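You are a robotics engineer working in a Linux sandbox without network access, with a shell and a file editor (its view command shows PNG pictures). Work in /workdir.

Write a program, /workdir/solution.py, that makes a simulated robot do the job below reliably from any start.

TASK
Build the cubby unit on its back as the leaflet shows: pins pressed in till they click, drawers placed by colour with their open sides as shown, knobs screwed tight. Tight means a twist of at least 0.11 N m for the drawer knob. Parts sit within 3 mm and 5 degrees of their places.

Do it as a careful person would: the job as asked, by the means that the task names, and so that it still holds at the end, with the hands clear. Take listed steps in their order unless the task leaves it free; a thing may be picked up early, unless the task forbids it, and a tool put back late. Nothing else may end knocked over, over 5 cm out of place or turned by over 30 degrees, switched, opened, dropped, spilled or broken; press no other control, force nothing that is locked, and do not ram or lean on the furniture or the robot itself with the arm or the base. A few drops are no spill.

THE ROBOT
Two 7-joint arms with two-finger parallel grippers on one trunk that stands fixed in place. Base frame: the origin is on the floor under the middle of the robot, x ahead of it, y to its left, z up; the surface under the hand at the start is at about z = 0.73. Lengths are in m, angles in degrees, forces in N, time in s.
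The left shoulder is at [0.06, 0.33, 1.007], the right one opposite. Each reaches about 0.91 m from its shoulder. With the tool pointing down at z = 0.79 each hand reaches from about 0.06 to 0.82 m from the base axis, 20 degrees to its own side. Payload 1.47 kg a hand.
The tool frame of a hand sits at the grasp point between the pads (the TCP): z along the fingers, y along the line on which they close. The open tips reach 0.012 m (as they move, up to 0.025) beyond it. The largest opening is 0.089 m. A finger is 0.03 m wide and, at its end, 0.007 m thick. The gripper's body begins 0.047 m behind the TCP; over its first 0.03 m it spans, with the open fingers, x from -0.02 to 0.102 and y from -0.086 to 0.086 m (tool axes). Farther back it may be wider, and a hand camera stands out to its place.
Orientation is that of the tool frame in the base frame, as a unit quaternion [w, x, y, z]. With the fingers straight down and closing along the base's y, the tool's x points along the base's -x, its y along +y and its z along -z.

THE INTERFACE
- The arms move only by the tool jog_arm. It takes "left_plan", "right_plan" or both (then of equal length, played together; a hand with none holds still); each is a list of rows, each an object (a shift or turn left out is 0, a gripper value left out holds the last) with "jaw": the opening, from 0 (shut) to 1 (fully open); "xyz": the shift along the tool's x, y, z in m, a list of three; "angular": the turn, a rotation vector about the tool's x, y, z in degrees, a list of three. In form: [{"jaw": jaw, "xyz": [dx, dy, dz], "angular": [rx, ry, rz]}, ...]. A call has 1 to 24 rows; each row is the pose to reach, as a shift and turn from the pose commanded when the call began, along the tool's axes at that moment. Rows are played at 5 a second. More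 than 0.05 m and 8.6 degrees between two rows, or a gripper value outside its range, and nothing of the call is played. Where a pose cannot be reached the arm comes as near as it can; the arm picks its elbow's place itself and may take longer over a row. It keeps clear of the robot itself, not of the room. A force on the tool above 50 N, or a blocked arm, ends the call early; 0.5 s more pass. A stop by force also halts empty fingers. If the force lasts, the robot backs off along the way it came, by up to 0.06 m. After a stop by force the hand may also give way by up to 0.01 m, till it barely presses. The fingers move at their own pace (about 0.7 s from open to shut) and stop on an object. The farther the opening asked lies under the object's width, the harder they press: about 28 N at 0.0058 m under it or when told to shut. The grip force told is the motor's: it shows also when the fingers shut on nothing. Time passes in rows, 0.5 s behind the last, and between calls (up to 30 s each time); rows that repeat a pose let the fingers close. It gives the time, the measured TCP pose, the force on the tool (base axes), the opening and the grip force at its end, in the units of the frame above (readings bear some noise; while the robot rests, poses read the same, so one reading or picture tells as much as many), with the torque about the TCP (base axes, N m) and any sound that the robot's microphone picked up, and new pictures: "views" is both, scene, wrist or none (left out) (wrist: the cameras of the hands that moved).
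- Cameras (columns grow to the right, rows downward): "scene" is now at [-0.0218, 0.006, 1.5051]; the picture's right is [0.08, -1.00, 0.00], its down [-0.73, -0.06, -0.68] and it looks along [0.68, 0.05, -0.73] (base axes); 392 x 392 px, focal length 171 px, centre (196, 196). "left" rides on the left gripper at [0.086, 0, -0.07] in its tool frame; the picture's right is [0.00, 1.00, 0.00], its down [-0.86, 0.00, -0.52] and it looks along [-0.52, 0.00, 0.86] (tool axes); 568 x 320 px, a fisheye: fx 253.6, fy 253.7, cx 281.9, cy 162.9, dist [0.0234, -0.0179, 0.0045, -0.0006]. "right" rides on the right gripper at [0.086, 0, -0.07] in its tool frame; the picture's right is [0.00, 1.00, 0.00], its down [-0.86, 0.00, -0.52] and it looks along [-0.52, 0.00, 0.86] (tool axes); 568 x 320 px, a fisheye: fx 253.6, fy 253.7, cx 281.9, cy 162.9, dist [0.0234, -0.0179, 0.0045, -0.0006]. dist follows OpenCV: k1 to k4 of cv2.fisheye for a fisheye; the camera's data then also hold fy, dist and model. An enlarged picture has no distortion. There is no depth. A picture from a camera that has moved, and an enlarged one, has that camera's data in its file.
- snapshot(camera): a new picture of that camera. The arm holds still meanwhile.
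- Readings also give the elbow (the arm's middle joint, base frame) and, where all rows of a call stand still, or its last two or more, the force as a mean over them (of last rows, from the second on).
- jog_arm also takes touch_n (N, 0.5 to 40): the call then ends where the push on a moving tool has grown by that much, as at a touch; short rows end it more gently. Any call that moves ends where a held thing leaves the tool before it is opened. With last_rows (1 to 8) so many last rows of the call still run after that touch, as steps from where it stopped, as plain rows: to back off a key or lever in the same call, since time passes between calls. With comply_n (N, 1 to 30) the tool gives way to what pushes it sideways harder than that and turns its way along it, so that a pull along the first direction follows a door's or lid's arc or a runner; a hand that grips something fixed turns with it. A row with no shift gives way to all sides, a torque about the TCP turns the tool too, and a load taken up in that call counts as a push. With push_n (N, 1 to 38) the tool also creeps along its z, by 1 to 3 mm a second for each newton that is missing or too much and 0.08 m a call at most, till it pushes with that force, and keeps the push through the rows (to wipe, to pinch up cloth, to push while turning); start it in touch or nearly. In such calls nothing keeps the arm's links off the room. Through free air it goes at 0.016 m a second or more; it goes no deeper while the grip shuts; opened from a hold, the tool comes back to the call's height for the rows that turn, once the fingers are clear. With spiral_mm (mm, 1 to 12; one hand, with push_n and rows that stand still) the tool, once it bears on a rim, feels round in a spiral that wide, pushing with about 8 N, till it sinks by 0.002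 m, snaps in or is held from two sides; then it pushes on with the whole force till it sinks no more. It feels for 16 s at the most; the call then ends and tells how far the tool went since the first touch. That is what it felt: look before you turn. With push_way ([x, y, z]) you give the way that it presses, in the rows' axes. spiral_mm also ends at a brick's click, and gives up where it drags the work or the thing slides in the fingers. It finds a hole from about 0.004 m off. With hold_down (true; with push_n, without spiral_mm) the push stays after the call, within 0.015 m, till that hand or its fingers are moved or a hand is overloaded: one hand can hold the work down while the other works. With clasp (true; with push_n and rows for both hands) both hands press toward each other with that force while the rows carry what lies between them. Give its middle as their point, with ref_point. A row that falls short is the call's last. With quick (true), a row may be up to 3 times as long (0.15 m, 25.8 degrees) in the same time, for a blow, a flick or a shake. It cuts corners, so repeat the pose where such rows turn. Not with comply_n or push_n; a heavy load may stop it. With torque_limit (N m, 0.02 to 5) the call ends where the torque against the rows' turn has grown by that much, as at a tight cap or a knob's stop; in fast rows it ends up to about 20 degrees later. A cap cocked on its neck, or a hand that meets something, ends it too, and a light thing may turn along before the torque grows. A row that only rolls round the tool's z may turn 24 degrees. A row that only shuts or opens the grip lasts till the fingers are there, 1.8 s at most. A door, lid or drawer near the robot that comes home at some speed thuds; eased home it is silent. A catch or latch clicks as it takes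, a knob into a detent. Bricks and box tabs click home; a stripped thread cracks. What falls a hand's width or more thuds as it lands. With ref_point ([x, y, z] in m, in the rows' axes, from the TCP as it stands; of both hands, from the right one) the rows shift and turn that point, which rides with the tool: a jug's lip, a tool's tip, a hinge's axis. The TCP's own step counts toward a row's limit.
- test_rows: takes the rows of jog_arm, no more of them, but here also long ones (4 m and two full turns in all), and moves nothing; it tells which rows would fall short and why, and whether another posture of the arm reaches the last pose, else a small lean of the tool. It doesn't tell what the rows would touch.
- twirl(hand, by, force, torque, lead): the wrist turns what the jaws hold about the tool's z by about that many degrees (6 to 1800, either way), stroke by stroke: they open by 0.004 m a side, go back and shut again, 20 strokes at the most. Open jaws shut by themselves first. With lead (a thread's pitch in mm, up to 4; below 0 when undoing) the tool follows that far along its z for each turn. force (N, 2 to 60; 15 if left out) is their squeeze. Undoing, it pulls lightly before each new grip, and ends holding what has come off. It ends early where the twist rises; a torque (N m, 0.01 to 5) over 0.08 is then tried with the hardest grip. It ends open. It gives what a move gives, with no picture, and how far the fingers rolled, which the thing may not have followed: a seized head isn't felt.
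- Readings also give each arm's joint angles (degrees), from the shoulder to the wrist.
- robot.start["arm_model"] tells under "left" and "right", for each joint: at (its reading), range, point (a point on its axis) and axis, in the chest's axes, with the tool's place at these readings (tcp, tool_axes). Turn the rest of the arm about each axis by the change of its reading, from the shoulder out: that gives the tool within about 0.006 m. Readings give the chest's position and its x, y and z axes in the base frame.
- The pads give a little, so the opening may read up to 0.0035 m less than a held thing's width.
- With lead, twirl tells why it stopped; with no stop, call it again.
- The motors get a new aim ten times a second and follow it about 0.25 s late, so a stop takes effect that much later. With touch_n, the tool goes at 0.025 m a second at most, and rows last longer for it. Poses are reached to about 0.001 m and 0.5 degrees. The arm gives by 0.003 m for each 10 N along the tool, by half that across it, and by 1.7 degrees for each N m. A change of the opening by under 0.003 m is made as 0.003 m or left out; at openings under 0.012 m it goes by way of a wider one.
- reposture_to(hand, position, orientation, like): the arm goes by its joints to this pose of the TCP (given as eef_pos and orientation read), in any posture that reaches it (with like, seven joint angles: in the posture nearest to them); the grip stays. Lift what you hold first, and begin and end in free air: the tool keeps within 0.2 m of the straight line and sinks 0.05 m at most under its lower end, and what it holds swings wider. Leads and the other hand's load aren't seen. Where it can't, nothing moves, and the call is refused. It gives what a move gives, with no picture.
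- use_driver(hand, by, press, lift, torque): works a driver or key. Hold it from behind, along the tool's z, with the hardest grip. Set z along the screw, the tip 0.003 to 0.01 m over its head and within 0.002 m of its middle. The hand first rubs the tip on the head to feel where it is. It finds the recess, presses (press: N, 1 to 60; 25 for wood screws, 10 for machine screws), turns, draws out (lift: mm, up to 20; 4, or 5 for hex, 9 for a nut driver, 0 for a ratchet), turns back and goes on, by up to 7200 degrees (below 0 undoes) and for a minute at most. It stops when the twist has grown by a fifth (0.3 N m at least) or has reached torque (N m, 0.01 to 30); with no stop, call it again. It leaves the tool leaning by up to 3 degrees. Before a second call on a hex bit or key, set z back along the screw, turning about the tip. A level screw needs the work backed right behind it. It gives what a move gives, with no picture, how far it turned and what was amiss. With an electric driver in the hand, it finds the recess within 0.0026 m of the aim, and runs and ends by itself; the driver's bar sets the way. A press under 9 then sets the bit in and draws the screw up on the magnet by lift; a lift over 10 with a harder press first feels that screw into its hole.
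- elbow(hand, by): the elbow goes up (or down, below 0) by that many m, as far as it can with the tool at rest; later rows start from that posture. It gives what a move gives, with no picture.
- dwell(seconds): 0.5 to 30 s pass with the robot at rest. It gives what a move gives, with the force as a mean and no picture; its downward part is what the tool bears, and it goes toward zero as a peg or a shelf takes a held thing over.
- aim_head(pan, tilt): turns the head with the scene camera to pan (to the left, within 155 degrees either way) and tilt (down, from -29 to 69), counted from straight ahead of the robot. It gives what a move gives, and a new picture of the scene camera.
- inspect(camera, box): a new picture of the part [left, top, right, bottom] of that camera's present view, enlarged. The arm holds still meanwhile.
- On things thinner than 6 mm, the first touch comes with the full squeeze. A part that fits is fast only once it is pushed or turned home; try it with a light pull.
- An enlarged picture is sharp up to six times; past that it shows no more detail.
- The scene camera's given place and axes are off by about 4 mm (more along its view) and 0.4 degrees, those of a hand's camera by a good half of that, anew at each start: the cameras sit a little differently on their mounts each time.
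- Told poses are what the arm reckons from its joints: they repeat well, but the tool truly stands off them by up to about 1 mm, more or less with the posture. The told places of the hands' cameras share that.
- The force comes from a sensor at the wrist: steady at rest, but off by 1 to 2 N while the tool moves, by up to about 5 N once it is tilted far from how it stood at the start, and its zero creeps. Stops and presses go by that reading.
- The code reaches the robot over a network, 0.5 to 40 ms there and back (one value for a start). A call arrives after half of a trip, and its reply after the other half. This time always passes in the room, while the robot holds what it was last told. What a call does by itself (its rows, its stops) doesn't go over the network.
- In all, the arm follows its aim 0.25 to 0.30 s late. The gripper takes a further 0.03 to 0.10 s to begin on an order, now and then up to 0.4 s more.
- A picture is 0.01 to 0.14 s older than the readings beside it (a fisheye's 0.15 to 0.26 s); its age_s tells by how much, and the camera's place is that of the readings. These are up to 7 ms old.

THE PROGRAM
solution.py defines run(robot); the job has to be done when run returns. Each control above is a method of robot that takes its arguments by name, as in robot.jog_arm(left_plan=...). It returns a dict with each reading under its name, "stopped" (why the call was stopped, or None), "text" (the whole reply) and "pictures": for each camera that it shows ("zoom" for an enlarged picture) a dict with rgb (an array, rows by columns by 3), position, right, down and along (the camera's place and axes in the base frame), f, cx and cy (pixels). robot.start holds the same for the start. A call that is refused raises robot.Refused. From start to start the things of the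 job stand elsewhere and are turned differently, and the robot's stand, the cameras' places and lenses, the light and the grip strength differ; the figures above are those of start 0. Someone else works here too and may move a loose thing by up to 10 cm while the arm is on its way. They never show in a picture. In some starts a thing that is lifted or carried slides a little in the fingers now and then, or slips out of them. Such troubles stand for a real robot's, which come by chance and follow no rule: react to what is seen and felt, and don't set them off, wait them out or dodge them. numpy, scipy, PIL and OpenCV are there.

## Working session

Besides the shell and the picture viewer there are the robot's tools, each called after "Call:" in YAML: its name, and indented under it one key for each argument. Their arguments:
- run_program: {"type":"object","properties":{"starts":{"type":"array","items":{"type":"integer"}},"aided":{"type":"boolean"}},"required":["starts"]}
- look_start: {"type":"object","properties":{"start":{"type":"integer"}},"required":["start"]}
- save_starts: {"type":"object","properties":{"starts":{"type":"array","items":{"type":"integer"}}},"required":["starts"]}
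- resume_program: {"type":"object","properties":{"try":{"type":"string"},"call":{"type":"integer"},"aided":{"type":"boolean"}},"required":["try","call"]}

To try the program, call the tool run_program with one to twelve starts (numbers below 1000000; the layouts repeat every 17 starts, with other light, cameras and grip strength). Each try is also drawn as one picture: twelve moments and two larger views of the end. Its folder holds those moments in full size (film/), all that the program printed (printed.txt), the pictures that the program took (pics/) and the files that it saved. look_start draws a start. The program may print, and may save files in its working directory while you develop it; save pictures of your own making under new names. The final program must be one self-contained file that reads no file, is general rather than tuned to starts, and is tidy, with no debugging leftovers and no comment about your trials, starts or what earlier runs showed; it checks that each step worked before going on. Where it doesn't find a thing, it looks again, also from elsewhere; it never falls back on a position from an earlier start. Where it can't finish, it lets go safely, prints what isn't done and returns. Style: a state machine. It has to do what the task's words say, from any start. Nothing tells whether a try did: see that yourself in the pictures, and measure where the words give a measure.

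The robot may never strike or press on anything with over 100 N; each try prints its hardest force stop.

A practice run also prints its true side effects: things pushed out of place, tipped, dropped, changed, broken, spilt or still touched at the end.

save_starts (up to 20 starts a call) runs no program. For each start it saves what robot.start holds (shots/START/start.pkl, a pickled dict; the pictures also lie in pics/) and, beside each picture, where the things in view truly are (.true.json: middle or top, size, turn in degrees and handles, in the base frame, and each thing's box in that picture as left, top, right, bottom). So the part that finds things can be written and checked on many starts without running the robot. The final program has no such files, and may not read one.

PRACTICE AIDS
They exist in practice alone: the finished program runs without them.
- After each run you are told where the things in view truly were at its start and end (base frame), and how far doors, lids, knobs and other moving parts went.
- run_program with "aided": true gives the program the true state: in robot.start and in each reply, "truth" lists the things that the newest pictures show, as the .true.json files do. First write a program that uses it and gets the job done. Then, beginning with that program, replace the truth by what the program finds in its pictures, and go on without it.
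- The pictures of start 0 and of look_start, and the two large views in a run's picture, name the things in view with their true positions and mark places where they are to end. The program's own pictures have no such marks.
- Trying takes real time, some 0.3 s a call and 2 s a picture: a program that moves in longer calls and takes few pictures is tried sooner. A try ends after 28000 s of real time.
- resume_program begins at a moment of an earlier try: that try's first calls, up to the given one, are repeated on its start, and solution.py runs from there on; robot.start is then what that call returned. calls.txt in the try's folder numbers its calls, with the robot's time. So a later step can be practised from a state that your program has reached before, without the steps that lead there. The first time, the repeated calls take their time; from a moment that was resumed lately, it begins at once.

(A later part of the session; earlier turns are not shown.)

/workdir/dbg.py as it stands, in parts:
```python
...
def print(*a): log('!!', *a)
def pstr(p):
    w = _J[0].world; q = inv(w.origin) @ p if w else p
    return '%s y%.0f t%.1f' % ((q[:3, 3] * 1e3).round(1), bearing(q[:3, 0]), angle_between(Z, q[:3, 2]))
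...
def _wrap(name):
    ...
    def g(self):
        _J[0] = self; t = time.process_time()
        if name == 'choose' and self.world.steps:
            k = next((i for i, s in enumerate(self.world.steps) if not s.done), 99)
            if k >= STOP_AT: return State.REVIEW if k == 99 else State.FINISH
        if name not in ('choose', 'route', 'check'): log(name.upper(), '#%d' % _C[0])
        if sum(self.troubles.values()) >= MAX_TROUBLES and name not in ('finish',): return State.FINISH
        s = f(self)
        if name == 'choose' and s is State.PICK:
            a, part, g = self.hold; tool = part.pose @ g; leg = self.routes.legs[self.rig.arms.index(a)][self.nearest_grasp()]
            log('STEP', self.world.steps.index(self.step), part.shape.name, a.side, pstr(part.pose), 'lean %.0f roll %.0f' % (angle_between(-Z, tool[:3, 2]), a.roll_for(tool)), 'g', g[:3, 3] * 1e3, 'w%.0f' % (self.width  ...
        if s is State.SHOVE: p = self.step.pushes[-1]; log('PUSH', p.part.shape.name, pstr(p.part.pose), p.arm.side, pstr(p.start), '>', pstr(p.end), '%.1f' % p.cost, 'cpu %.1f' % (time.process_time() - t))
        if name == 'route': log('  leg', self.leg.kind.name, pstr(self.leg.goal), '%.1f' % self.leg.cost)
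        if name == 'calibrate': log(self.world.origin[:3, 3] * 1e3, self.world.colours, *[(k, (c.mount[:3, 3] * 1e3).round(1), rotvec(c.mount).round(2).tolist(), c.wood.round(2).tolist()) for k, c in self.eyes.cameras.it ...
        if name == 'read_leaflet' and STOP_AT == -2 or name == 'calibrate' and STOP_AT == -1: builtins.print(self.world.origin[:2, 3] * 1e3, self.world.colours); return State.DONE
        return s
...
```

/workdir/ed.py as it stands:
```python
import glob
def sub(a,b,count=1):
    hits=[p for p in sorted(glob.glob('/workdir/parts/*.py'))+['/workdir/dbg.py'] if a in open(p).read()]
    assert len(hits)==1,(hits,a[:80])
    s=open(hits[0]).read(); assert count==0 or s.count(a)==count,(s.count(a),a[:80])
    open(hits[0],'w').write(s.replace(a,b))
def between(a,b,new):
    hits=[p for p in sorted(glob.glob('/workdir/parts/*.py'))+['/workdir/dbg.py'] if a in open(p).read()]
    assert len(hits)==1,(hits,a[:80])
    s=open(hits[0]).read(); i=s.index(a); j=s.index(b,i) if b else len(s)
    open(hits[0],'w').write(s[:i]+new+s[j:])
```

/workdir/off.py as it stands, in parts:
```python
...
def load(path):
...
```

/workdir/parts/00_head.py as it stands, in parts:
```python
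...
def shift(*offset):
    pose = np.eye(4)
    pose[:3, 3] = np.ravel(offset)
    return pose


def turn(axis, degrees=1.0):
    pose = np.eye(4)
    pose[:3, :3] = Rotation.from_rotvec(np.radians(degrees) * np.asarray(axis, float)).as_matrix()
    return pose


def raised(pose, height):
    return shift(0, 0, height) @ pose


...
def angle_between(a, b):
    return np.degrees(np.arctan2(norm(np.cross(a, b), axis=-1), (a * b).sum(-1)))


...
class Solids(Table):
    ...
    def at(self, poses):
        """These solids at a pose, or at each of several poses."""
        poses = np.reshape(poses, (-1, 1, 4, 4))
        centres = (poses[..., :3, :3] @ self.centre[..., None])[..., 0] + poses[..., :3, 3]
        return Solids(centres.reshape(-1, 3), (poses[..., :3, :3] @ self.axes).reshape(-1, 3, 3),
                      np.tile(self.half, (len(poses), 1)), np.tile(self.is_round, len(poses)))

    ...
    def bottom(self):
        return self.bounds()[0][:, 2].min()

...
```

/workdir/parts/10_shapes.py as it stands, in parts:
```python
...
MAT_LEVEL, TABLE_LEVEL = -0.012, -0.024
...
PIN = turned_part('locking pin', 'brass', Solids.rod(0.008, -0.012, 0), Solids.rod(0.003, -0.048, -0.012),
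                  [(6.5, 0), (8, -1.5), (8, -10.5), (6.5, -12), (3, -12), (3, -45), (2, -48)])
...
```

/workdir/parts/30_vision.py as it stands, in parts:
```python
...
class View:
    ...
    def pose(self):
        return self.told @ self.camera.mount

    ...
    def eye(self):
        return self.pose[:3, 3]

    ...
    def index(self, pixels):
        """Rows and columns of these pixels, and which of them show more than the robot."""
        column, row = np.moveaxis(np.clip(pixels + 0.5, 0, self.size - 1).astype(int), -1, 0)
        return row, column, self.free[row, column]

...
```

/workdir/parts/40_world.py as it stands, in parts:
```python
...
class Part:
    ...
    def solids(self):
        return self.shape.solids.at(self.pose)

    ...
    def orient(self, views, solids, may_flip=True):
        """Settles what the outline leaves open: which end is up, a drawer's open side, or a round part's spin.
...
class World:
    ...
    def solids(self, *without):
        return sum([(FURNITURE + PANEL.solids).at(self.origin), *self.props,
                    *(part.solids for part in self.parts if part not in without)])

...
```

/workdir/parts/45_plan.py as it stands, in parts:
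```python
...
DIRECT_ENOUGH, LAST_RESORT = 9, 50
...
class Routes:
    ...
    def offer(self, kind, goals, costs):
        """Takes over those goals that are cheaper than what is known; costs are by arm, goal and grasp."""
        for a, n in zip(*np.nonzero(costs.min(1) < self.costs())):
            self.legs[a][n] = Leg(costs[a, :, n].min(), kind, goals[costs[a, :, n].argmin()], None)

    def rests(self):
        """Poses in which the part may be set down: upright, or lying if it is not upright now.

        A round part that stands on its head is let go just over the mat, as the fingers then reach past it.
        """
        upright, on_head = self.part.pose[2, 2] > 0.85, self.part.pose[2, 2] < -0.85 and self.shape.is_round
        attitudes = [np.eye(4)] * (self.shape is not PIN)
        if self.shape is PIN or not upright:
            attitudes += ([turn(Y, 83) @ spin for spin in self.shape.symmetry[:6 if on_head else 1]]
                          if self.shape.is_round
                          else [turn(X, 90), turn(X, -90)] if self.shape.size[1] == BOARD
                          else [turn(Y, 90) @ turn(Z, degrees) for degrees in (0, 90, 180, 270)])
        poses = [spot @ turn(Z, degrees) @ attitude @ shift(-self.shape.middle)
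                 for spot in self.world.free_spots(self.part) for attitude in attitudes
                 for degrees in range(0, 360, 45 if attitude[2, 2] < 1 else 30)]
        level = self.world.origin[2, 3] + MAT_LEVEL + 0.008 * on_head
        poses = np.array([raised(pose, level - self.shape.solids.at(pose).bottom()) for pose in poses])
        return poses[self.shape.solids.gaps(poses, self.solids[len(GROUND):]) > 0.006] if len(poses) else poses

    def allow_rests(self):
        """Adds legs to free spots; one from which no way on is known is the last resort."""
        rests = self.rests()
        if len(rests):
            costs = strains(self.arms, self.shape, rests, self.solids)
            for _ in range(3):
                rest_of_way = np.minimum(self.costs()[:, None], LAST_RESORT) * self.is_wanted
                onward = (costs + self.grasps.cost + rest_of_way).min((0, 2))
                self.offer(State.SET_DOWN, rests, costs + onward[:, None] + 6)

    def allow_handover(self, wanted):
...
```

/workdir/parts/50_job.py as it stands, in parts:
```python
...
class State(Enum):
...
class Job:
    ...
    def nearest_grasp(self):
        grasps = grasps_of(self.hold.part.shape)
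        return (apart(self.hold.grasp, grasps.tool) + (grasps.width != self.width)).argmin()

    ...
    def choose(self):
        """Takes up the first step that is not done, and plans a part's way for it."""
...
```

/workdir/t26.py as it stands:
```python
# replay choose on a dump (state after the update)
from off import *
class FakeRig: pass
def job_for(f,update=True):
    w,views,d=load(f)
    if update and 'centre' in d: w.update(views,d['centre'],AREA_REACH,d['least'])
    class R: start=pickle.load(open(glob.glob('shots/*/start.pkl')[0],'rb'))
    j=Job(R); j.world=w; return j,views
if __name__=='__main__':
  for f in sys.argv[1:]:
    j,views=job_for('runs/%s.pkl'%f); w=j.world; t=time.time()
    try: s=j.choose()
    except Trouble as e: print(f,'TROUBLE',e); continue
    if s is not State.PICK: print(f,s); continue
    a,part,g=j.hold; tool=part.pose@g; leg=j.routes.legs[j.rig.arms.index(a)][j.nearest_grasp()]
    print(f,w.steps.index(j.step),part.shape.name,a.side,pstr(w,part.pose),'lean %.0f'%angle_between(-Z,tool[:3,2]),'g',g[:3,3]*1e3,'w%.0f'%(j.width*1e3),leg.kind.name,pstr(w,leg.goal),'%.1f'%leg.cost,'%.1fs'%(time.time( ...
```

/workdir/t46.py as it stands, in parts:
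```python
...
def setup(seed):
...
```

Call:
run_program:
  starts: [120,121,122,123,124,125,126,127,128,129,130,131]

```text
start 120: the program ran to its end; ended at 1453 s after 696 calls; force stops 0; side effects: none; picture: runs/044_start120/film.png
truly, at the start (base frame, m): side panel middle [0.39, 0.22, 0.781], turned 0.0 degrees; side panel middle [0.45, 0.22, 0.781], turned 0.0 degrees; shelf board middle [0.51, 0.25, 0.777], turned -90.0 degrees; shelf board middle [0.57, 0.25, 0.777], turned -90.0 degrees; shelf board middle [0.63, 0.25, 0.777], turned -90.0 degrees; divider middle [0.38, 0.045, 0.781], turned 0.0 degrees; divider middle [0.38, -0.05, 0.781], turned 0.0 degrees; divider middle [0.38, -0.145, 0.781], turned 0.0 degrees; small red drawer middle [0.657, -0.341, 0.786], turned -72.0 degrees; small yellow drawer middle [0.53, -0.355, 0.786], turned -95.0 degrees; small blue drawer middle [0.62, -0.265, 0.786], turned -100.0 degrees; small green drawer middle [0.536, -0.246, 0.786], turned -109.0 degrees; drawer knob middle [0.414, -0.243, 0.753], turned -16.0 degrees; locking pin middle [0.36, -0.233, 0.763], turned 78.0 degrees; drawer knob middle [0.409, -0.307, 0.753], turned -5.0 degrees; locking pin middle [0.314, -0.279, 0.766], turned 24.0 degrees
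truly, at the end (base frame, m): side panel middle [0.54, -0.149, 0.785], turned -90.0 degrees; side panel middle [0.54, 0.051, 0.785], turned 90.0 degrees; shelf board middle [0.604, -0.049, 0.789], turned 90.0 degrees; shelf board middle [0.476, -0.049, 0.789], turned -90.0 degrees; shelf board middle [0.54, -0.049, 0.789], turned -90.0 degrees; divider middle [0.572, -0.016, 0.785], turned 90.0 degrees; divider middle [0.508, -0.082, 0.785], turned -90.0 degrees; divider middle [0.572, -0.083, 0.785], turned -91.0 degrees; small red drawer middle [0.572, 0.018, 0.798], turned -88.0 degrees; small yellow drawer middle [0.572, -0.049, 0.798], turned -89.0 degrees; small blue drawer middle [0.572, -0.116, 0.798], turned -90.0 degrees; small green drawer middle [0.507, -0.116, 0.798], turned -89.0 degrees; drawer knob middle [0.572, -0.049, 0.845], turned 74.0 degrees; locking pin middle [0.476, -0.149, 0.812], turned 169.0 degrees; drawer knob middle [0.572, 0.018, 0.845], turned 87.0 degrees; locking pin middle [0.604, -0.149, 0.812], turned 144.0 degrees
The cubby unit is built.

start 121: the program ran to its end; ended at 1561 s after 715 calls; force stops 1, the hardest at 50 N; side effects: none; picture: runs/044_start121/film.png
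truly, at the start (base frame, m): side panel middle [0.44, 0.27, 0.781], turned 0.0 degrees; side panel middle [0.5, 0.27, 0.781], turned 0.0 degrees; shelf board middle [0.56, 0.3, 0.777], turned -90.0 degrees; shelf board middle [0.62, 0.3, 0.777], turned -90.0 degrees; shelf board middle [0.68, 0.3, 0.777], turned -90.0 degrees; divider middle [0.43, 0.095, 0.781], turned 0.0 degrees; divider middle [0.43, 0.0, 0.781], turned 0.0 degrees; divider middle [0.43, -0.095, 0.781], turned 0.0 degrees; small red drawer middle [0.712, -0.313, 0.786], turned -153.0 degrees; small yellow drawer middle [0.623, -0.355, 0.786], turned -95.0 degrees; small blue drawer middle [0.682, -0.203, 0.786], turned 171.0 degrees; small green drawer middle [0.594, -0.248, 0.786], turned 83.0 degrees; drawer knob middle [0.495, -0.195, 0.753], turned -90.0 degrees; locking pin middle [0.418, -0.159, 0.766], turned -5.0 degrees; drawer knob middle [0.495, -0.251, 0.753], turned -90.0 degrees; locking pin middle [0.455, -0.25, 0.766], turned 37.0 degrees
truly, at the end (base frame, m): side panel middle [0.59, -0.1, 0.785], turned 90.0 degrees; side panel middle [0.591, 0.1, 0.785], turned 90.0 degrees; shelf board middle [0.59, 0.0, 0.789], turned -90.0 degrees; shelf board middle [0.655, 0.0, 0.789], turned -90.0 degrees; shelf board middle [0.526, 0.0, 0.789], turned 90.0 degrees; divider middle [0.558, -0.033, 0.785], turned 90.0 degrees; divider middle [0.622, -0.033, 0.785], turned -90.0 degrees; divider middle [0.622, 0.033, 0.785], turned 91.0 degrees; small red drawer middle [0.622, 0.066, 0.798], turned -88.0 degrees; small yellow drawer middle [0.622, -0.001, 0.798], turned -91.0 degrees; small blue drawer middle [0.622, -0.066, 0.798], turned -91.0 degrees; small green drawer middle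 [0.558, -0.066, 0.798], turned -91.0 degrees; drawer knob middle [0.622, 0.066, 0.845], turned -89.0 degrees; locking pin middle [0.527, 0.101, 0.812], turned -95.0 degrees; drawer knob middle [0.622, -0.001, 0.845], turned -92.0 degrees; locking pin middle [0.526, -0.1, 0.812], turned 37.0 degrees
PICK: the left hand was stopped: stopped in row 3 (left hand): the held thing left the tool; the commanded pose is now the measured one
The cubby unit is built.

start 122: the program ran to its end; ended at 1498 s after 703 calls; force stops 0; side effects: none; picture: runs/044_start122/film.png
truly, at the start (base frame, m): side panel middle [0.44, 0.22, 0.781], turned 0.0 degrees; side panel middle [0.5, 0.22, 0.781], turned 0.0 degrees; shelf board middle [0.56, 0.25, 0.777], turned -90.0 degrees; shelf board middle [0.62, 0.25, 0.777], turned -90.0 degrees; shelf board middle [0.68, 0.25, 0.777], turned -90.0 degrees; divider middle [0.43, 0.045, 0.781], turned 0.0 degrees; divider middle [0.43, -0.05, 0.781], turned 0.0 degrees; divider middle [0.43, -0.145, 0.781], turned 0.0 degrees; small red drawer middle [0.694, -0.385, 0.786], turned 94.0 degrees; small yellow drawer middle [0.58, -0.355, 0.786], turned -95.0 degrees; small blue drawer middle [0.653, -0.261, 0.786], turned -21.0 degrees; small green drawer middle [0.551, -0.269, 0.786], turned -172.0 degrees; drawer knob middle [0.495, -0.245, 0.753], turned -90.0 degrees; locking pin middle [0.385, -0.165, 0.766], turned 123.0 degrees; drawer knob middle [0.473, -0.302, 0.753], turned 162.0 degrees; locking pin middle [0.396, -0.309, 0.766], turned -47.0 degrees
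truly, at the end (base frame, m): side panel middle [0.59, 0.051, 0.785], turned 90.0 degrees; side panel middle [0.59, -0.149, 0.785], turned -90.0 degrees; shelf board middle [0.654, -0.049, 0.789], turned -90.0 degrees; shelf board middle [0.59, -0.049, 0.789], turned -90.0 degrees; shelf board middle [0.526, -0.049, 0.789], turned -90.0 degrees; divider middle [0.558, -0.082, 0.785], turned -90.0 degrees; divider middle [0.622, -0.016, 0.785], turned -90.0 degrees; divider middle [0.622, -0.083, 0.785], turned -90.0 degrees; small red drawer middle [0.622, 0.018, 0.798], turned -90.0 degrees; small yellow drawer middle [0.622, -0.049, 0.798], turned -91.0 degrees; small blue drawer middle [0.622, -0.115, 0.798], turned -90.0 degrees; small green drawer middle [0.558, -0.115, 0.798], turned -90.0 degrees; drawer knob middle [0.558, -0.115, 0.845], turned -90.0 degrees; locking pin middle [0.654, 0.051, 0.812], turned 123.0 degrees; drawer knob middle [0.622, -0.115, 0.845], turned -107.0 degrees; locking pin middle [0.526, 0.051, 0.812], turned -16.0 degrees
PICK: the green drawer is not where it was
The cubby unit is built.

start 123: the program ran to its end; ended at 3479 s after 2390 calls; force stops 0; side effects: none; picture: runs/044_start123/film.png
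truly, at the start (base frame, m): side panel middle [0.39, 0.27, 0.781], turned 0.0 degrees; side panel middle [0.45, 0.27, 0.781], turned 0.0 degrees; shelf board middle [0.51, 0.3, 0.777], turned -90.0 degrees; shelf board middle [0.57, 0.3, 0.777], turned -90.0 degrees; shelf board middle [0.63, 0.3, 0.777], turned -90.0 degrees; divider middle [0.38, 0.095, 0.781], turned 0.0 degrees; divider middle [0.38, 0.0, 0.781], turned 0.0 degrees; divider middle [0.38, -0.095, 0.781], turned 0.0 degrees; small red drawer middle [0.612, -0.342, 0.786], turned -13.0 degrees; small yellow drawer middle [0.53, -0.305, 0.786], turned -95.0 degrees; small blue drawer middle [0.601, -0.199, 0.786], turned 20.0 degrees; small green drawer middle [0.506, -0.2, 0.786], turned 110.0 degrees; drawer knob middle [0.417, -0.203, 0.753], turned 107.0 degrees; locking pin middle [0.305, -0.226, 0.754], turned -83.0 degrees; drawer knob middle [0.445, -0.251, 0.753], turned -90.0 degrees; locking pin middle [0.339, -0.248, 0.766], turned 178.0 degrees
truly, at the end (base frame, m): side panel middle [0.541, -0.099, 0.785], turned 90.0 degrees; side panel middle [0.541, 0.101, 0.785], turned 90.0 degrees; shelf board middle [0.477, 0.001, 0.789], turned -90.0 degrees; shelf board middle [0.541, 0.001, 0.789], turned -90.0 degrees; shelf board middle [0.605, 0.0, 0.789], turned 90.0 degrees; divider middle [0.573, -0.033, 0.785], turned 90.0 degrees; divider middle [0.573, 0.034, 0.785], turned 90.0 degrees; divider middle [0.419, 0.072, 0.748], turned -62.0 degrees; small red drawer middle [0.612, -0.342, 0.786], turned -13.0 degrees; small yellow drawer middle [0.53, -0.305, 0.786], turned -95.0 degrees; small blue drawer middle [0.601, -0.199, 0.786], turned 20.0 degrees; small green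 drawer middle [0.506, -0.2, 0.786], turned 110.0 degrees; drawer knob middle [0.417, -0.203, 0.753], turned 107.0 degrees; locking pin middle [0.605, -0.1, 0.812], turned 66.0 degrees; drawer knob middle [0.445, -0.251, 0.753], turned -90.0 degrees; locking pin middle [0.477, 0.101, 0.812], turned 177.0 degrees
FIT: the right hand was stopped: stopped in row 7 (right hand): the held thing left the tool; the commanded pose is now the measured one
CHOOSE: there is no divider that a hand can take
CHOOSE: there is no divider that a hand can take
PICK: the fingers missed the divider
SHOVE: the fingers met something on their way
CHOOSE: there is no divider that a hand can take
CHOOSE: there is no divider that a hand can take
CHOOSE: there is no divider that a hand can take
CHOOSE: there is no divider that a hand can take
Not done: divider, green drawer, blue drawer, yellow drawer, red drawer, knob, knob, knob, knob.

start 124: the program ran to its end; ended at 1542 s after 735 calls; force stops 0; side effects: none; picture: runs/044_start124/film.png
truly, at the start (base frame, m): side panel middle [0.34, 0.32, 0.781], turned 0.0 degrees; side panel middle [0.4, 0.32, 0.781], turned 0.0 degrees; shelf board middle [0.46, 0.35, 0.777], turned -90.0 degrees; shelf board middle [0.52, 0.35, 0.777], turned -90.0 degrees; shelf board middle [0.58, 0.35, 0.777], turned -90.0 degrees; divider middle [0.33, 0.145, 0.781], turned 0.0 degrees; divider middle [0.33, 0.05, 0.781], turned 0.0 degrees; divider middle [0.33, -0.045, 0.781], turned 0.0 degrees; small red drawer middle [0.565, -0.276, 0.786], turned 99.0 degrees; small yellow drawer middle [0.482, -0.265, 0.786], turned -107.0 degrees; small blue drawer middle [0.595, -0.156, 0.786], turned -72.0 degrees; small green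 drawer middle [0.484, -0.136, 0.786], turned 147.0 degrees; drawer knob middle [0.42, -0.14, 0.753], turned -114.0 degrees; locking pin middle [0.291, -0.162, 0.766], turned 17.0 degrees; drawer knob middle [0.382, -0.196, 0.753], turned 50.0 degrees; locking pin middle [0.33, -0.193, 0.77], turned -90.0 degrees
truly, at the end (base frame, m): side panel middle [0.491, 0.15, 0.785], turned 90.0 degrees; side panel middle [0.49, -0.05, 0.785], turned 90.0 degrees; shelf board middle [0.49, 0.05, 0.789], turned 90.0 degrees; shelf board middle [0.555, 0.05, 0.789], turned 90.0 degrees; shelf board middle [0.427, 0.05, 0.789], turned 90.0 degrees; divider middle [0.523, 0.083, 0.785], turned 90.0 degrees; divider middle [0.458, 0.017, 0.785], turned 90.0 degrees; divider middle [0.523, 0.017, 0.785], turned -91.0 degrees; small red drawer middle [0.523, 0.116, 0.798], turned -89.0 degrees; small yellow drawer middle [0.522, 0.05, 0.798], turned -90.0 degrees; small blue drawer middle [0.523, -0.017, 0.798], turned -89.0 degrees; small green drawer middle [0.459, -0.017, 0.798], turned -90.0 degrees; drawer knob middle [0.522, 0.05, 0.845], turned -114.0 degrees; locking pin middle [0.555, 0.15, 0.812], turned 107.0 degrees; drawer knob middle [0.523, -0.017, 0.845], turned 140.0 degrees; locking pin middle [0.554, -0.05, 0.812], turned -30.0 degrees
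PICK: the left hand was stopped: stopped in row 2 (left hand): the held thing left the tool; the commanded pose is now the measured one
The cubby unit is built.

start 125: the program ran to its end; ended at 1466 s after 725 calls; force stops 0; side effects: none; picture: runs/044_start125/film.png
truly, at the start (base frame, m): side panel middle [0.34, 0.17, 0.781], turned 0.0 degrees; side panel middle [0.4, 0.17, 0.781], turned 0.0 degrees; shelf board middle [0.46, 0.2, 0.777], turned -90.0 degrees; shelf board middle [0.52, 0.2, 0.777], turned -90.0 degrees; shelf board middle [0.58, 0.2, 0.777], turned -90.0 degrees; divider middle [0.33, -0.005, 0.781], turned 0.0 degrees; divider middle [0.33, -0.1, 0.781], turned 0.0 degrees; divider middle [0.33, -0.195, 0.781], turned 0.0 degrees; small red drawer middle [0.607, -0.401, 0.786], turned -56.0 degrees; small yellow drawer middle [0.48, -0.405, 0.786], turned -95.0 degrees; small blue drawer middle [0.57, -0.315, 0.786], turned -100.0 degrees; small green drawer middle [0.499, -0.305, 0.786], turned 83.0 degrees; drawer knob middle [0.42, -0.271, 0.753], turned -26.0 degrees; locking pin middle [0.294, -0.245, 0.766], turned -58.0 degrees; drawer knob middle [0.421, -0.373, 0.753], turned 2.0 degrees; locking pin middle [0.281, -0.365, 0.766], turned -91.0 degrees
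truly, at the end (base frame, m): side panel middle [0.491, 0.001, 0.785], turned 90.0 degrees; side panel middle [0.49, -0.199, 0.785], turned -90.0 degrees; shelf board middle [0.49, -0.099, 0.789], turned 90.0 degrees; shelf board middle [0.426, -0.099, 0.789], turned -90.0 degrees; shelf board middle [0.555, -0.099, 0.789], turned 90.0 degrees; divider middle [0.458, -0.132, 0.785], turned -91.0 degrees; divider middle [0.522, -0.066, 0.785], turned -90.0 degrees; divider middle [0.522, -0.132, 0.785], turned -90.0 degrees; small red drawer middle [0.522, -0.033, 0.798], turned -90.0 degrees; small yellow drawer middle [0.523, -0.099, 0.798], turned -90.0 degrees; small blue drawer middle [0.523, -0.166, 0.798], turned -89.0 degrees; small green drawer middle [0.459, -0.166, 0.798], turned -90.0 degrees; drawer knob middle [0.522, -0.033, 0.845], turned 156.0 degrees; locking pin middle [0.555, 0.001, 0.812], turned -59.0 degrees; drawer knob middle [0.459, -0.166, 0.845], turned -147.0 degrees; locking pin middle [0.427, 0.001, 0.812], turned -61.0 degrees
READ_LEAFLET: the leaflet cannot be read
PICK: the fingers missed the knob
The cubby unit is built.

start 126: the program ran to its end; ended at 1481 s after 702 calls; force stops 0; side effects: none; picture: runs/044_start126/film.png
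truly, at the start (base frame, m): side panel middle [0.29, 0.27, 0.781], turned 0.0 degrees; side panel middle [0.35, 0.27, 0.781], turned 0.0 degrees; shelf board middle [0.41, 0.3, 0.777], turned -90.0 degrees; shelf board middle [0.47, 0.3, 0.777], turned -90.0 degrees; shelf board middle [0.53, 0.3, 0.777], turned -90.0 degrees; divider middle [0.28, 0.095, 0.781], turned 0.0 degrees; divider middle [0.28, 0.0, 0.781], turned 0.0 degrees; divider middle [0.28, -0.095, 0.781], turned 0.0 degrees; small red drawer middle [0.556, -0.326, 0.786], turned 20.0 degrees; small yellow drawer middle [0.43, -0.305, 0.786], turned -95.0 degrees; small blue drawer middle [0.537, -0.198, 0.786], turned 82.0 degrees; small green drawer middle [0.43, -0.215, 0.786], turned -82.0 degrees; drawer knob middle [0.374, -0.153, 0.753], turned -12.0 degrees; locking pin middle [0.28, -0.161, 0.766], turned 176.0 degrees; drawer knob middle [0.366, -0.236, 0.753], turned 56.0 degrees; locking pin middle [0.209, -0.236, 0.745], turned -80.0 degrees
truly, at the end (base frame, m): side panel middle [0.441, 0.101, 0.785], turned 90.0 degrees; side panel middle [0.441, -0.1, 0.785], turned 90.0 degrees; shelf board middle [0.44, 0.0, 0.789], turned 90.0 degrees; shelf board middle [0.377, 0.0, 0.789], turned -90.0 degrees; shelf board middle [0.505, 0.0, 0.789], turned -90.0 degrees; divider middle [0.473, 0.033, 0.785], turned 90.0 degrees; divider middle [0.408, -0.033, 0.785], turned 89.0 degrees; divider middle [0.473, -0.033, 0.785], turned -89.0 degrees; small red drawer middle [0.472, 0.067, 0.798], turned -89.0 degrees; small yellow drawer middle [0.473, 0.0, 0.798], turned -91.0 degrees; small blue drawer middle [0.473, -0.066, 0.798], turned -90.0 degrees; small green drawer middle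 [0.409, -0.066, 0.798], turned -90.0 degrees; drawer knob middle [0.472, 0.067, 0.845], turned 23.0 degrees; locking pin middle [0.505, -0.1, 0.812], turned 176.0 degrees; drawer knob middle [0.473, 0.0, 0.845], turned -125.0 degrees; locking pin middle [0.377, -0.1, 0.812], turned 33.0 degrees
The cubby unit is built.

start 127: the program ran to its end; ended at 1618 s after 927 calls; force stops 1, the hardest at 50 N; side effects: none; picture: runs/044_start127/film.png
truly, at the start (base frame, m): side panel middle [0.34, 0.32, 0.781], turned 0.0 degrees; side panel middle [0.4, 0.32, 0.781], turned 0.0 degrees; shelf board middle [0.46, 0.35, 0.777], turned -90.0 degrees; shelf board middle [0.52, 0.35, 0.777], turned -90.0 degrees; shelf board middle [0.58, 0.35, 0.777], turned -90.0 degrees; divider middle [0.33, 0.145, 0.781], turned 0.0 degrees; divider middle [0.33, 0.05, 0.781], turned 0.0 degrees; divider middle [0.33, -0.045, 0.781], turned 0.0 degrees; small red drawer middle [0.699, -0.239, 0.756], turned 132.0 degrees; small yellow drawer middle [0.538, -0.304, 0.786], turned 65.0 degrees; small blue drawer middle [0.57, -0.165, 0.786], turned -100.0 degrees; small green drawer middle [0.491, -0.123, 0.786], turned 35.0 degrees; drawer knob middle [0.392, -0.127, 0.753], turned -4.0 degrees; locking pin middle [0.345, -0.122, 0.766], turned 92.0 degrees; drawer knob middle [0.445, -0.196, 0.753], turned -21.0 degrees; locking pin middle [0.283, -0.176, 0.766], turned 119.0 degrees
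truly, at the end (base frame, m): side panel middle [0.491, -0.05, 0.785], turned 90.0 degrees; side panel middle [0.491, 0.15, 0.785], turned 90.0 degrees; shelf board middle [0.427, 0.05, 0.789], turned -90.0 degrees; shelf board middle [0.555, 0.05, 0.789], turned -90.0 degrees; shelf board middle [0.491, 0.05, 0.789], turned -90.0 degrees; divider middle [0.33, 0.145, 0.781], turned 0.0 degrees; divider middle [0.33, 0.05, 0.781], turned 0.0 degrees; divider middle [0.57, 0.249, 0.781], turned -30.0 degrees; small red drawer middle [0.699, -0.239, 0.756], turned 132.0 degrees; small yellow drawer middle [0.538, -0.304, 0.786], turned 65.0 degrees; small blue drawer middle [0.57, -0.165, 0.786], turned -100.0 degrees; small green drawer middle [0.491, -0.123, 0.786], turned 35.0 degrees; drawer knob middle [0.392, -0.127, 0.753], turned -4.0 degrees; locking pin middle [0.386, -0.015, 0.766], turned 108.0 degrees; drawer knob middle [0.445, -0.196, 0.753], turned -21.0 degrees; locking pin middle [0.555, 0.15, 0.812], turned 119.0 degrees
FIT: the left hand was stopped: stopped in row 5 (left hand): the held thing left the tool; the commanded pose is now the measured one
CHOOSE: there is no locking pin that a hand can take
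CHOOSE: there is no locking pin that a hand can take
CHOOSE: there is no locking pin that a hand can take
CHOOSE: there is no locking pin that a hand can take
CHOOSE: there is no locking pin that a hand can take
CHOOSE: there is no locking pin that a hand can take
CHOOSE: there is no locking pin that a hand can take
CHOOSE: there is no locking pin that a hand can take
CHOOSE: there is no locking pin that a hand can take
CHOOSE: there is no locking pin that a hand can take
CHOOSE: there is no locking pin that a hand can take
CHOOSE: there is no locking pin that a hand can take
CHOOSE: there is no locking pin that a hand can take
CHOOSE: there is no locking pin that a hand can take
CHOOSE: there is no locking pin that a hand can take
CHOOSE: there is no locking pin that a hand can take
Not done: locking pin, divider, divider, divider, green drawer, blue drawer, yellow drawer, red drawer, knob, knob, knob, knob.

start 128: the program ran to its end; ended at 1524 s after 715 calls; force stops 0; side effects: none; picture: runs/044_start128/film.png
truly, at the start (base frame, m): side panel middle [0.34, 0.17, 0.781], turned 0.0 degrees; side panel middle [0.4, 0.17, 0.781], turned 0.0 degrees; shelf board middle [0.46, 0.2, 0.777], turned -90.0 degrees; shelf board middle [0.52, 0.2, 0.777], turned -90.0 degrees; shelf board middle [0.58, 0.2, 0.777], turned -90.0 degrees; divider middle [0.33, -0.005, 0.781], turned 0.0 degrees; divider middle [0.33, -0.1, 0.781], turned 0.0 degrees; divider middle [0.33, -0.195, 0.781], turned 0.0 degrees; small red drawer middle [0.584, -0.435, 0.786], turned 150.0 degrees; small yellow drawer middle [0.479, -0.477, 0.786], turned -66.0 degrees; small blue drawer middle [0.57, -0.315, 0.786], turned -100.0 degrees; small green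 drawer middle [0.48, -0.315, 0.786], turned -82.0 degrees; drawer knob middle [0.395, -0.295, 0.753], turned -90.0 degrees; locking pin middle [0.302, -0.265, 0.766], turned -56.0 degrees; drawer knob middle [0.395, -0.351, 0.753], turned -90.0 degrees; locking pin middle [0.271, -0.353, 0.766], turned 10.0 degrees
truly, at the end (base frame, m): side panel middle [0.491, -0.199, 0.785], turned -90.0 degrees; side panel middle [0.491, 0.001, 0.785], turned 90.0 degrees; shelf board middle [0.555, -0.099, 0.789], turned 90.0 degrees; shelf board middle [0.427, -0.099, 0.789], turned -90.0 degrees; shelf board middle [0.49, -0.099, 0.789], turned -90.0 degrees; divider middle [0.523, -0.066, 0.785], turned -90.0 degrees; divider middle [0.459, -0.132, 0.785], turned -90.0 degrees; divider middle [0.523, -0.133, 0.785], turned -90.0 degrees; small red drawer middle [0.522, -0.032, 0.798], turned -91.0 degrees; small yellow drawer middle [0.523, -0.099, 0.798], turned -90.0 degrees; small blue drawer middle [0.523, -0.166, 0.798], turned -91.0 degrees; small green drawer middle [0.459, -0.165, 0.798], turned -91.0 degrees; drawer knob middle [0.459, -0.165, 0.845], turned -173.0 degrees; locking pin middle [0.427, 0.001, 0.812], turned 12.0 degrees; drawer knob middle [0.523, -0.099, 0.845], turned -90.0 degrees; locking pin middle [0.555, -0.199, 0.812], turned 100.0 degrees
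PICK: the fingers missed the red drawer
The cubby unit is built.

start 129: the program ran to its end; ended at 1777 s after 867 calls; force stops 0; side effects: none; picture: runs/044_start129/film.png
truly, at the start (base frame, m): side panel middle [0.44, 0.22, 0.781], turned 0.0 degrees; side panel middle [0.5, 0.22, 0.781], turned 0.0 degrees; shelf board middle [0.56, 0.25, 0.777], turned -90.0 degrees; shelf board middle [0.62, 0.25, 0.777], turned -90.0 degrees; shelf board middle [0.68, 0.25, 0.777], turned -90.0 degrees; divider middle [0.43, 0.045, 0.781], turned 0.0 degrees; divider middle [0.43, -0.05, 0.781], turned 0.0 degrees; divider middle [0.43, -0.145, 0.781], turned 0.0 degrees; small red drawer middle [0.677, -0.384, 0.786], turned 18.0 degrees; small yellow drawer middle [0.562, -0.394, 0.786], turned 83.0 degrees; small blue drawer middle [0.706, -0.232, 0.786], turned 16.0 degrees; small green drawer middle [0.549, -0.257, 0.786], turned 177.0 degrees; drawer knob middle [0.469, -0.163, 0.753], turned -62.0 degrees; locking pin middle [0.399, -0.153, 0.766], turned -155.0 degrees; drawer knob middle [0.47, -0.32, 0.753], turned -93.0 degrees; locking pin middle [0.408, -0.287, 0.766], turned 24.0 degrees
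truly, at the end (base frame, m): side panel middle [0.59, -0.15, 0.785], turned -90.0 degrees; side panel middle [0.591, 0.051, 0.785], turned -90.0 degrees; shelf board middle [0.59, -0.05, 0.789], turned 90.0 degrees; shelf board middle [0.526, -0.049, 0.789], turned -90.0 degrees; shelf board middle [0.655, -0.05, 0.789], turned -90.0 degrees; divider middle [0.622, -0.083, 0.785], turned -91.0 degrees; divider middle [0.622, -0.016, 0.785], turned -91.0 degrees; divider middle [0.558, -0.083, 0.785], turned -90.0 degrees; small red drawer middle [0.623, 0.017, 0.798], turned -90.0 degrees; small yellow drawer middle [0.622, -0.05, 0.798], turned -91.0 degrees; small blue drawer middle [0.622, -0.116, 0.798], turned -90.0 degrees; small green drawer middle [0.558, -0.116, 0.798], turned -89.0 degrees; drawer knob middle [0.623, 0.017, 0.845], turned -92.0 degrees; locking pin middle [0.527, 0.051, 0.812], turned -155.0 degrees; drawer knob middle [0.622, -0.05, 0.845], turned -121.0 degrees; locking pin middle [0.526, -0.15, 0.812], turned 24.0 degrees
FIT: the right hand was stopped: stopped in row 6 (right hand): the held thing left the tool; the commanded pose is now the measured one
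FIT: the right hand was stopped: stopped in row 4 (right hand): the held thing left the tool; the commanded pose is now the measured one
SET_DOWN: the right hand was stopped: stopped in row 10 (right hand): the held thing left the tool; the commanded pose is now the measured one
SET_DOWN: the right hand was stopped: stopped in row 11 (right hand): the held thing left the tool; the commanded pose is now the measured one
The cubby unit is built.

start 130: the program ran to its end; ended at 1540 s after 724 calls; force stops 0; side effects: none; picture: runs/044_start130/film.png
truly, at the start (base frame, m): side panel middle [0.44, 0.27, 0.781], turned 0.0 degrees; side panel middle [0.5, 0.27, 0.781], turned 0.0 degrees; shelf board middle [0.56, 0.3, 0.777], turned -90.0 degrees; shelf board middle [0.62, 0.3, 0.777], turned -90.0 degrees; shelf board middle [0.68, 0.3, 0.777], turned -90.0 degrees; divider middle [0.43, 0.095, 0.781], turned 0.0 degrees; divider middle [0.43, 0.0, 0.781], turned 0.0 degrees; divider middle [0.43, -0.095, 0.781], turned 0.0 degrees; small red drawer middle [0.799, -0.304, 0.756], turned -123.0 degrees; small yellow drawer middle [0.567, -0.305, 0.786], turned 106.0 degrees; small blue drawer middle [0.634, -0.172, 0.786], turned -70.0 degrees; small green drawer middle [0.553, -0.218, 0.786], turned -106.0 degrees; drawer knob middle [0.495, -0.195, 0.753], turned -90.0 degrees; locking pin middle [0.457, -0.183, 0.766], turned -157.0 degrees; drawer knob middle [0.495, -0.251, 0.753], turned -90.0 degrees; locking pin middle [0.43, -0.243, 0.77], turned -90.0 degrees
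truly, at the end (base frame, m): side panel middle [0.591, 0.101, 0.785], turned 90.0 degrees; side panel middle [0.59, -0.099, 0.785], turned -90.0 degrees; shelf board middle [0.655, 0.001, 0.789], turned 90.0 degrees; shelf board middle [0.526, 0.001, 0.789], turned -90.0 degrees; shelf board middle [0.59, 0.001, 0.789], turned -90.0 degrees; divider middle [0.622, 0.034, 0.785], turned 90.0 degrees; divider middle [0.558, -0.032, 0.785], turned 90.0 degrees; divider middle [0.622, -0.033, 0.785], turned -90.0 degrees; small red drawer middle [0.623, 0.068, 0.798], turned -89.0 degrees; small yellow drawer middle [0.622, 0.0, 0.798], turned -89.0 degrees; small blue drawer middle [0.623, -0.067, 0.798], turned -90.0 degrees; small green drawer middle [0.558, -0.065, 0.798], turned -90.0 degrees; drawer knob middle [0.623, 0.068, 0.845], turned -89.0 degrees; locking pin middle [0.526, -0.099, 0.812], turned -157.0 degrees; drawer knob middle [0.622, 0.0, 0.845], turned 92.0 degrees; locking pin middle [0.654, -0.099, 0.812], turned 30.0 degrees
The cubby unit is built.

start 131: the program ran to its end; ended at 1509 s after 723 calls; force stops 0; side effects: none; picture: runs/044_start131/film.png
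truly, at the start (base frame, m): side panel middle [0.39, 0.22, 0.781], turned 0.0 degrees; side panel middle [0.45, 0.22, 0.781], turned 0.0 degrees; shelf board middle [0.51, 0.25, 0.777], turned -90.0 degrees; shelf board middle [0.57, 0.25, 0.777], turned -90.0 degrees; shelf board middle [0.63, 0.25, 0.777], turned -90.0 degrees; divider middle [0.38, 0.045, 0.781], turned 0.0 degrees; divider middle [0.38, -0.05, 0.781], turned 0.0 degrees; divider middle [0.38, -0.145, 0.781], turned 0.0 degrees; small red drawer middle [0.603, -0.363, 0.786], turned -178.0 degrees; small yellow drawer middle [0.53, -0.355, 0.786], turned -95.0 degrees; small blue drawer middle [0.619, -0.214, 0.786], turned 2.0 degrees; small green drawer middle [0.536, -0.244, 0.786], turned -146.0 degrees; drawer knob middle [0.445, -0.245, 0.753], turned -90.0 degrees; locking pin middle [0.428, -0.175, 0.766], turned 177.0 degrees; drawer knob middle [0.459, -0.283, 0.753], turned 83.0 degrees; locking pin middle [0.344, -0.303, 0.766], turned -121.0 degrees
truly, at the end (base frame, m): side panel middle [0.54, -0.149, 0.785], turned -90.0 degrees; side panel middle [0.541, 0.051, 0.785], turned 90.0 degrees; shelf board middle [0.605, -0.049, 0.789], turned 90.0 degrees; shelf board middle [0.54, -0.049, 0.789], turned -90.0 degrees; shelf board middle [0.477, -0.049, 0.789], turned 90.0 degrees; divider middle [0.573, -0.016, 0.785], turned -90.0 degrees; divider middle [0.508, -0.082, 0.785], turned -91.0 degrees; divider middle [0.573, -0.083, 0.785], turned -91.0 degrees; small red drawer middle [0.573, 0.017, 0.798], turned -89.0 degrees; small yellow drawer middle [0.572, -0.049, 0.798], turned -92.0 degrees; small blue drawer middle [0.572, -0.116, 0.798], turned -90.0 degrees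; small green drawer middle [0.509, -0.115, 0.798], turned -90.0 degrees; drawer knob middle [0.572, -0.049, 0.845], turned 179.0 degrees; locking pin middle [0.604, -0.149, 0.812], turned 176.0 degrees; drawer knob middle [0.573, 0.017, 0.845], turned 55.0 degrees; locking pin middle [0.477, 0.051, 0.812], turned -31.0 degrees
PICK: the fingers missed the knob
The cubby unit is built.
```

```bash
cd /workdir; ls runs/044_start127 runs/044_start127/film | tr '\n' ' '; ls runs/044_start127/pics | tail -4 | tr '\n' ' '; python - <<'E'
import cv2,glob,numpy as np
rows=[]
for r,idx in (('127',[-8,-7,-6,-5]),('123',None)):
    P=sorted(glob.glob('/workdir/runs/044_start%s/pics/*zoom*.png'%r),key=lambda p:int(p.split('/')[-1].split('_')[0])); print(len(P))
    sel=[P[i] for i in (idx or [-4,-3,-2,-1])]; print([p.split('/')[-1] for p in sel])
    rows.append(np.hstack([cv2.resize(cv2.imread(p),(400,400),interpolation=cv2.INTER_AREA) for p in sel]))
cv2.imwrite('/workdir/tmp/a.png',np.vstack(rows))
E
grep -n -i "force\|stop" runs/044_start127/calls.txt runs/044_start121/calls.txt | head; head -3 runs/044_start127/calls.txt
```

```text
runs/044_start127: calls.txt film film.png pics printed.txt solution.py  runs/044_start127/film: 00_0s.png 01_49s.png 02_87s.png 03_160s.png 04_250s.png 05_347s.png 06_547s.png 07_731s.png 08_918s.png 09_1132s.png 10_1339s.png 11_1618s.png 987_zoom.json 987_zoom.png 990_zoom.json 990_zoom.png 227
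['964_zoom.png', '967_zoom.png', '970_zoom.png', '975_zoom.png']
595
['2460_zoom.png', '2463_zoom.png', '2466_zoom.png', '2469_zoom.png']
1 0.0 s test_rows
2 4.6 s jog_arm
3 7.1 s jog_arm
```

View /workdir/tmp/a.png

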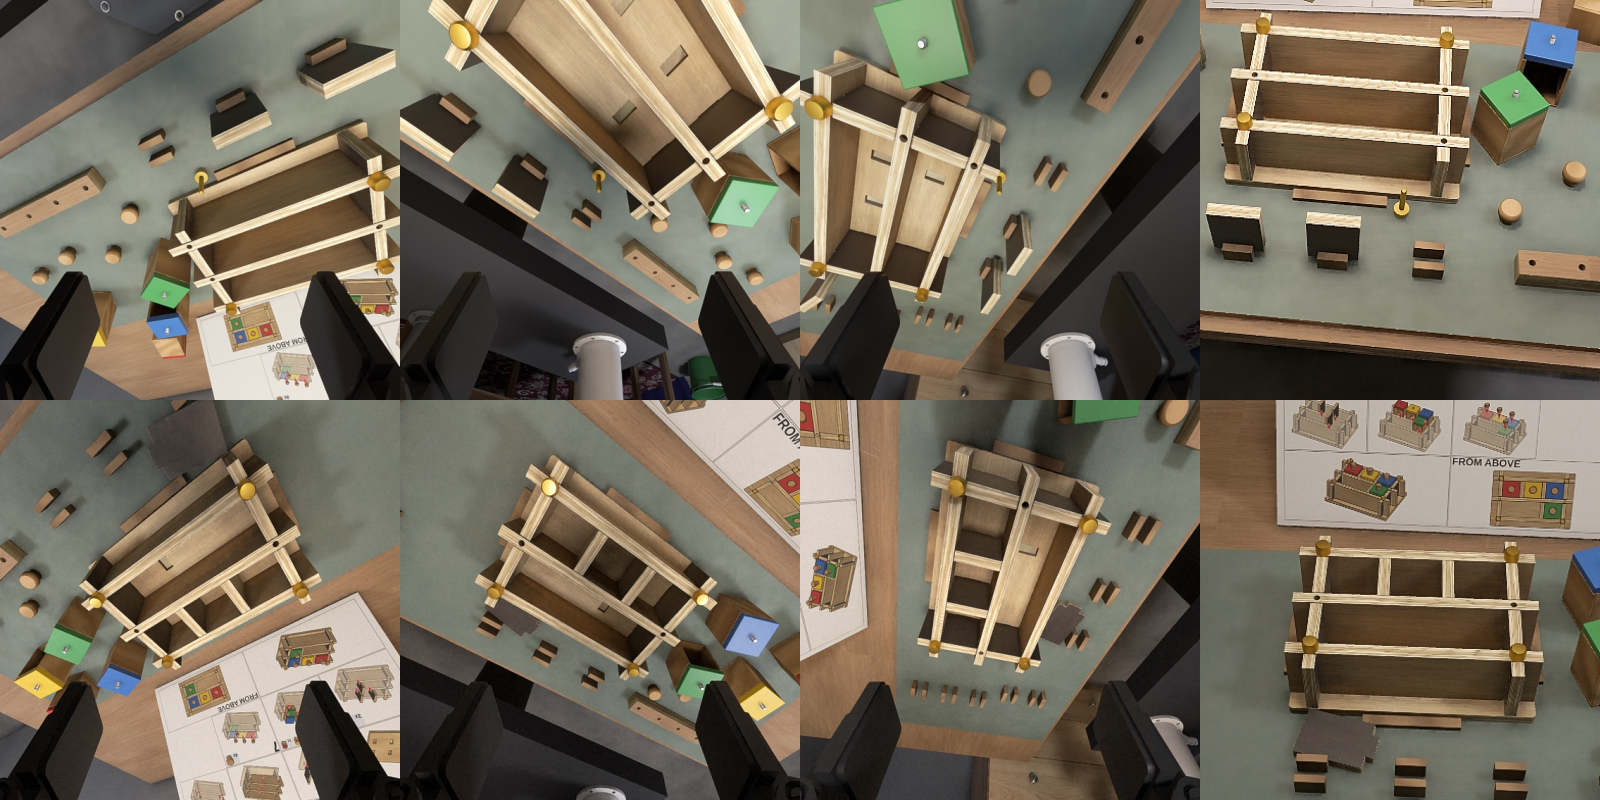

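```bash
cd /workdir && python - <<'E'
from ed import *
sub("attitudes = [np.eye(4)] * (self.shape is not PIN)","attitudes = [np.eye(4)] if self.shape is not PIN else [turn(X, 180)] * int(on_head)")
sub('''        """Poses in which the part may be set down: upright, or lying if it is not upright now.
''','''        """Poses in which the part may be set down: upright, or lying if it is not upright now; a pin as it stands.
''')
sub('''        """Adds legs to free spots; one from which no way on is known is the last resort."""''','''        """Adds legs to free spots; one that leaves a pin on its head or has no known way on is the last resort."""''')
sub('''                self.offer(State.SET_DOWN, rests, costs + onward[:, None] + 6)
''','''                onward = np.maximum(onward, LAST_RESORT * (rests[:, 2, 2] < -0.85))
                self.offer(State.SET_DOWN, rests, costs + onward[:, None] + 6)
''')
E
cat > t54.py <<'E'
import sys; sys.argv=['x','head']
from t46 import *
j,w,pin=setup(0); pin.pose=w.origin@shift(-.105,-.065,-.012)@turn(X,180); pin.orient([],None,may_flip=False)
for k in range(5):
    j.choose(); a,part,g=j.hold; leg=j.routes.legs[j.rig.arms.index(a)][j.nearest_grasp()]
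    print(part.shape.name,pstr(w,part.pose),'w',j.width,'lean %.0f'%angle_between(-Z,(part.pose@g)[:3,2]),leg.kind.name,pstr(w,leg.goal),'%.1f'%leg.cost,flush=True)
    if leg.kind is State.FIT or part is pin and leg.goal[2,2]>-.9: break
    part.pose=raised(leg.goal,w.origin[2,3]+MAT_LEVEL-part.shape.solids.at(leg.goal).bottom()); part.orient([],None,may_flip=False)
E
python t54.py 2>&1 | tail -5 &
python - <<'E'
import cv2,glob,json,numpy as np
P=sorted(glob.glob('/workdir/runs/044_start123/pics/*zoom.json'),key=lambda p:int(p.split('/')[-1].split('_')[0]))
L=[];last=-99
c=np.array([.42,.05,.75])
for p in P:
    d=json.load(open(p)); n=int(p.split('/')[-1].split('_')[0])
    if n<400 or d['position'][2]<1.45 or n-last<85: continue
    v=c-np.array(d['position']); z=v@d['along']; u=np.array([v@d['right'],v@d['down']])/z*d['f']+[d['cx'],d['cy']]; h=int(.13*d['f']/z)
    im=cv2.imread(p[:-4]+'png')
    if not (60<u[0]<len(im)-60 and 60<u[1]<len(im)-60): continue
    last=n; im=cv2.copyMakeBorder(im,900,900,900,900,0); x,y=(u+900).astype(int)
    im=cv2.resize(im[y-h//2:y+h*2//3,x-h:x+h],(260,152),interpolation=cv2.INTER_AREA); cv2.putText(im,str(n),(3,14),0,.5,(0,255,255),1); L.append(im)
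L=L[:20]+[L[0]*0]*(20-len(L[:20]))
cv2.imwrite('/workdir/tmp/a.png',np.vstack([np.hstack(L[k:k+5]) for k in range(0,20,5)]))
E
wait
```

```text
locking pin [-105.  -65.  -12.] y180 t180.0 w 0.006 lean 0 SET_DOWN [  0. 200.  -4.] y90 t180.0 56.0
locking pin [  0. 200. -12.] y180 t180.0 w 0.006 lean 60 SET_DOWN [ -6.  200.    5.4] y-90 t83.0 19.3
```

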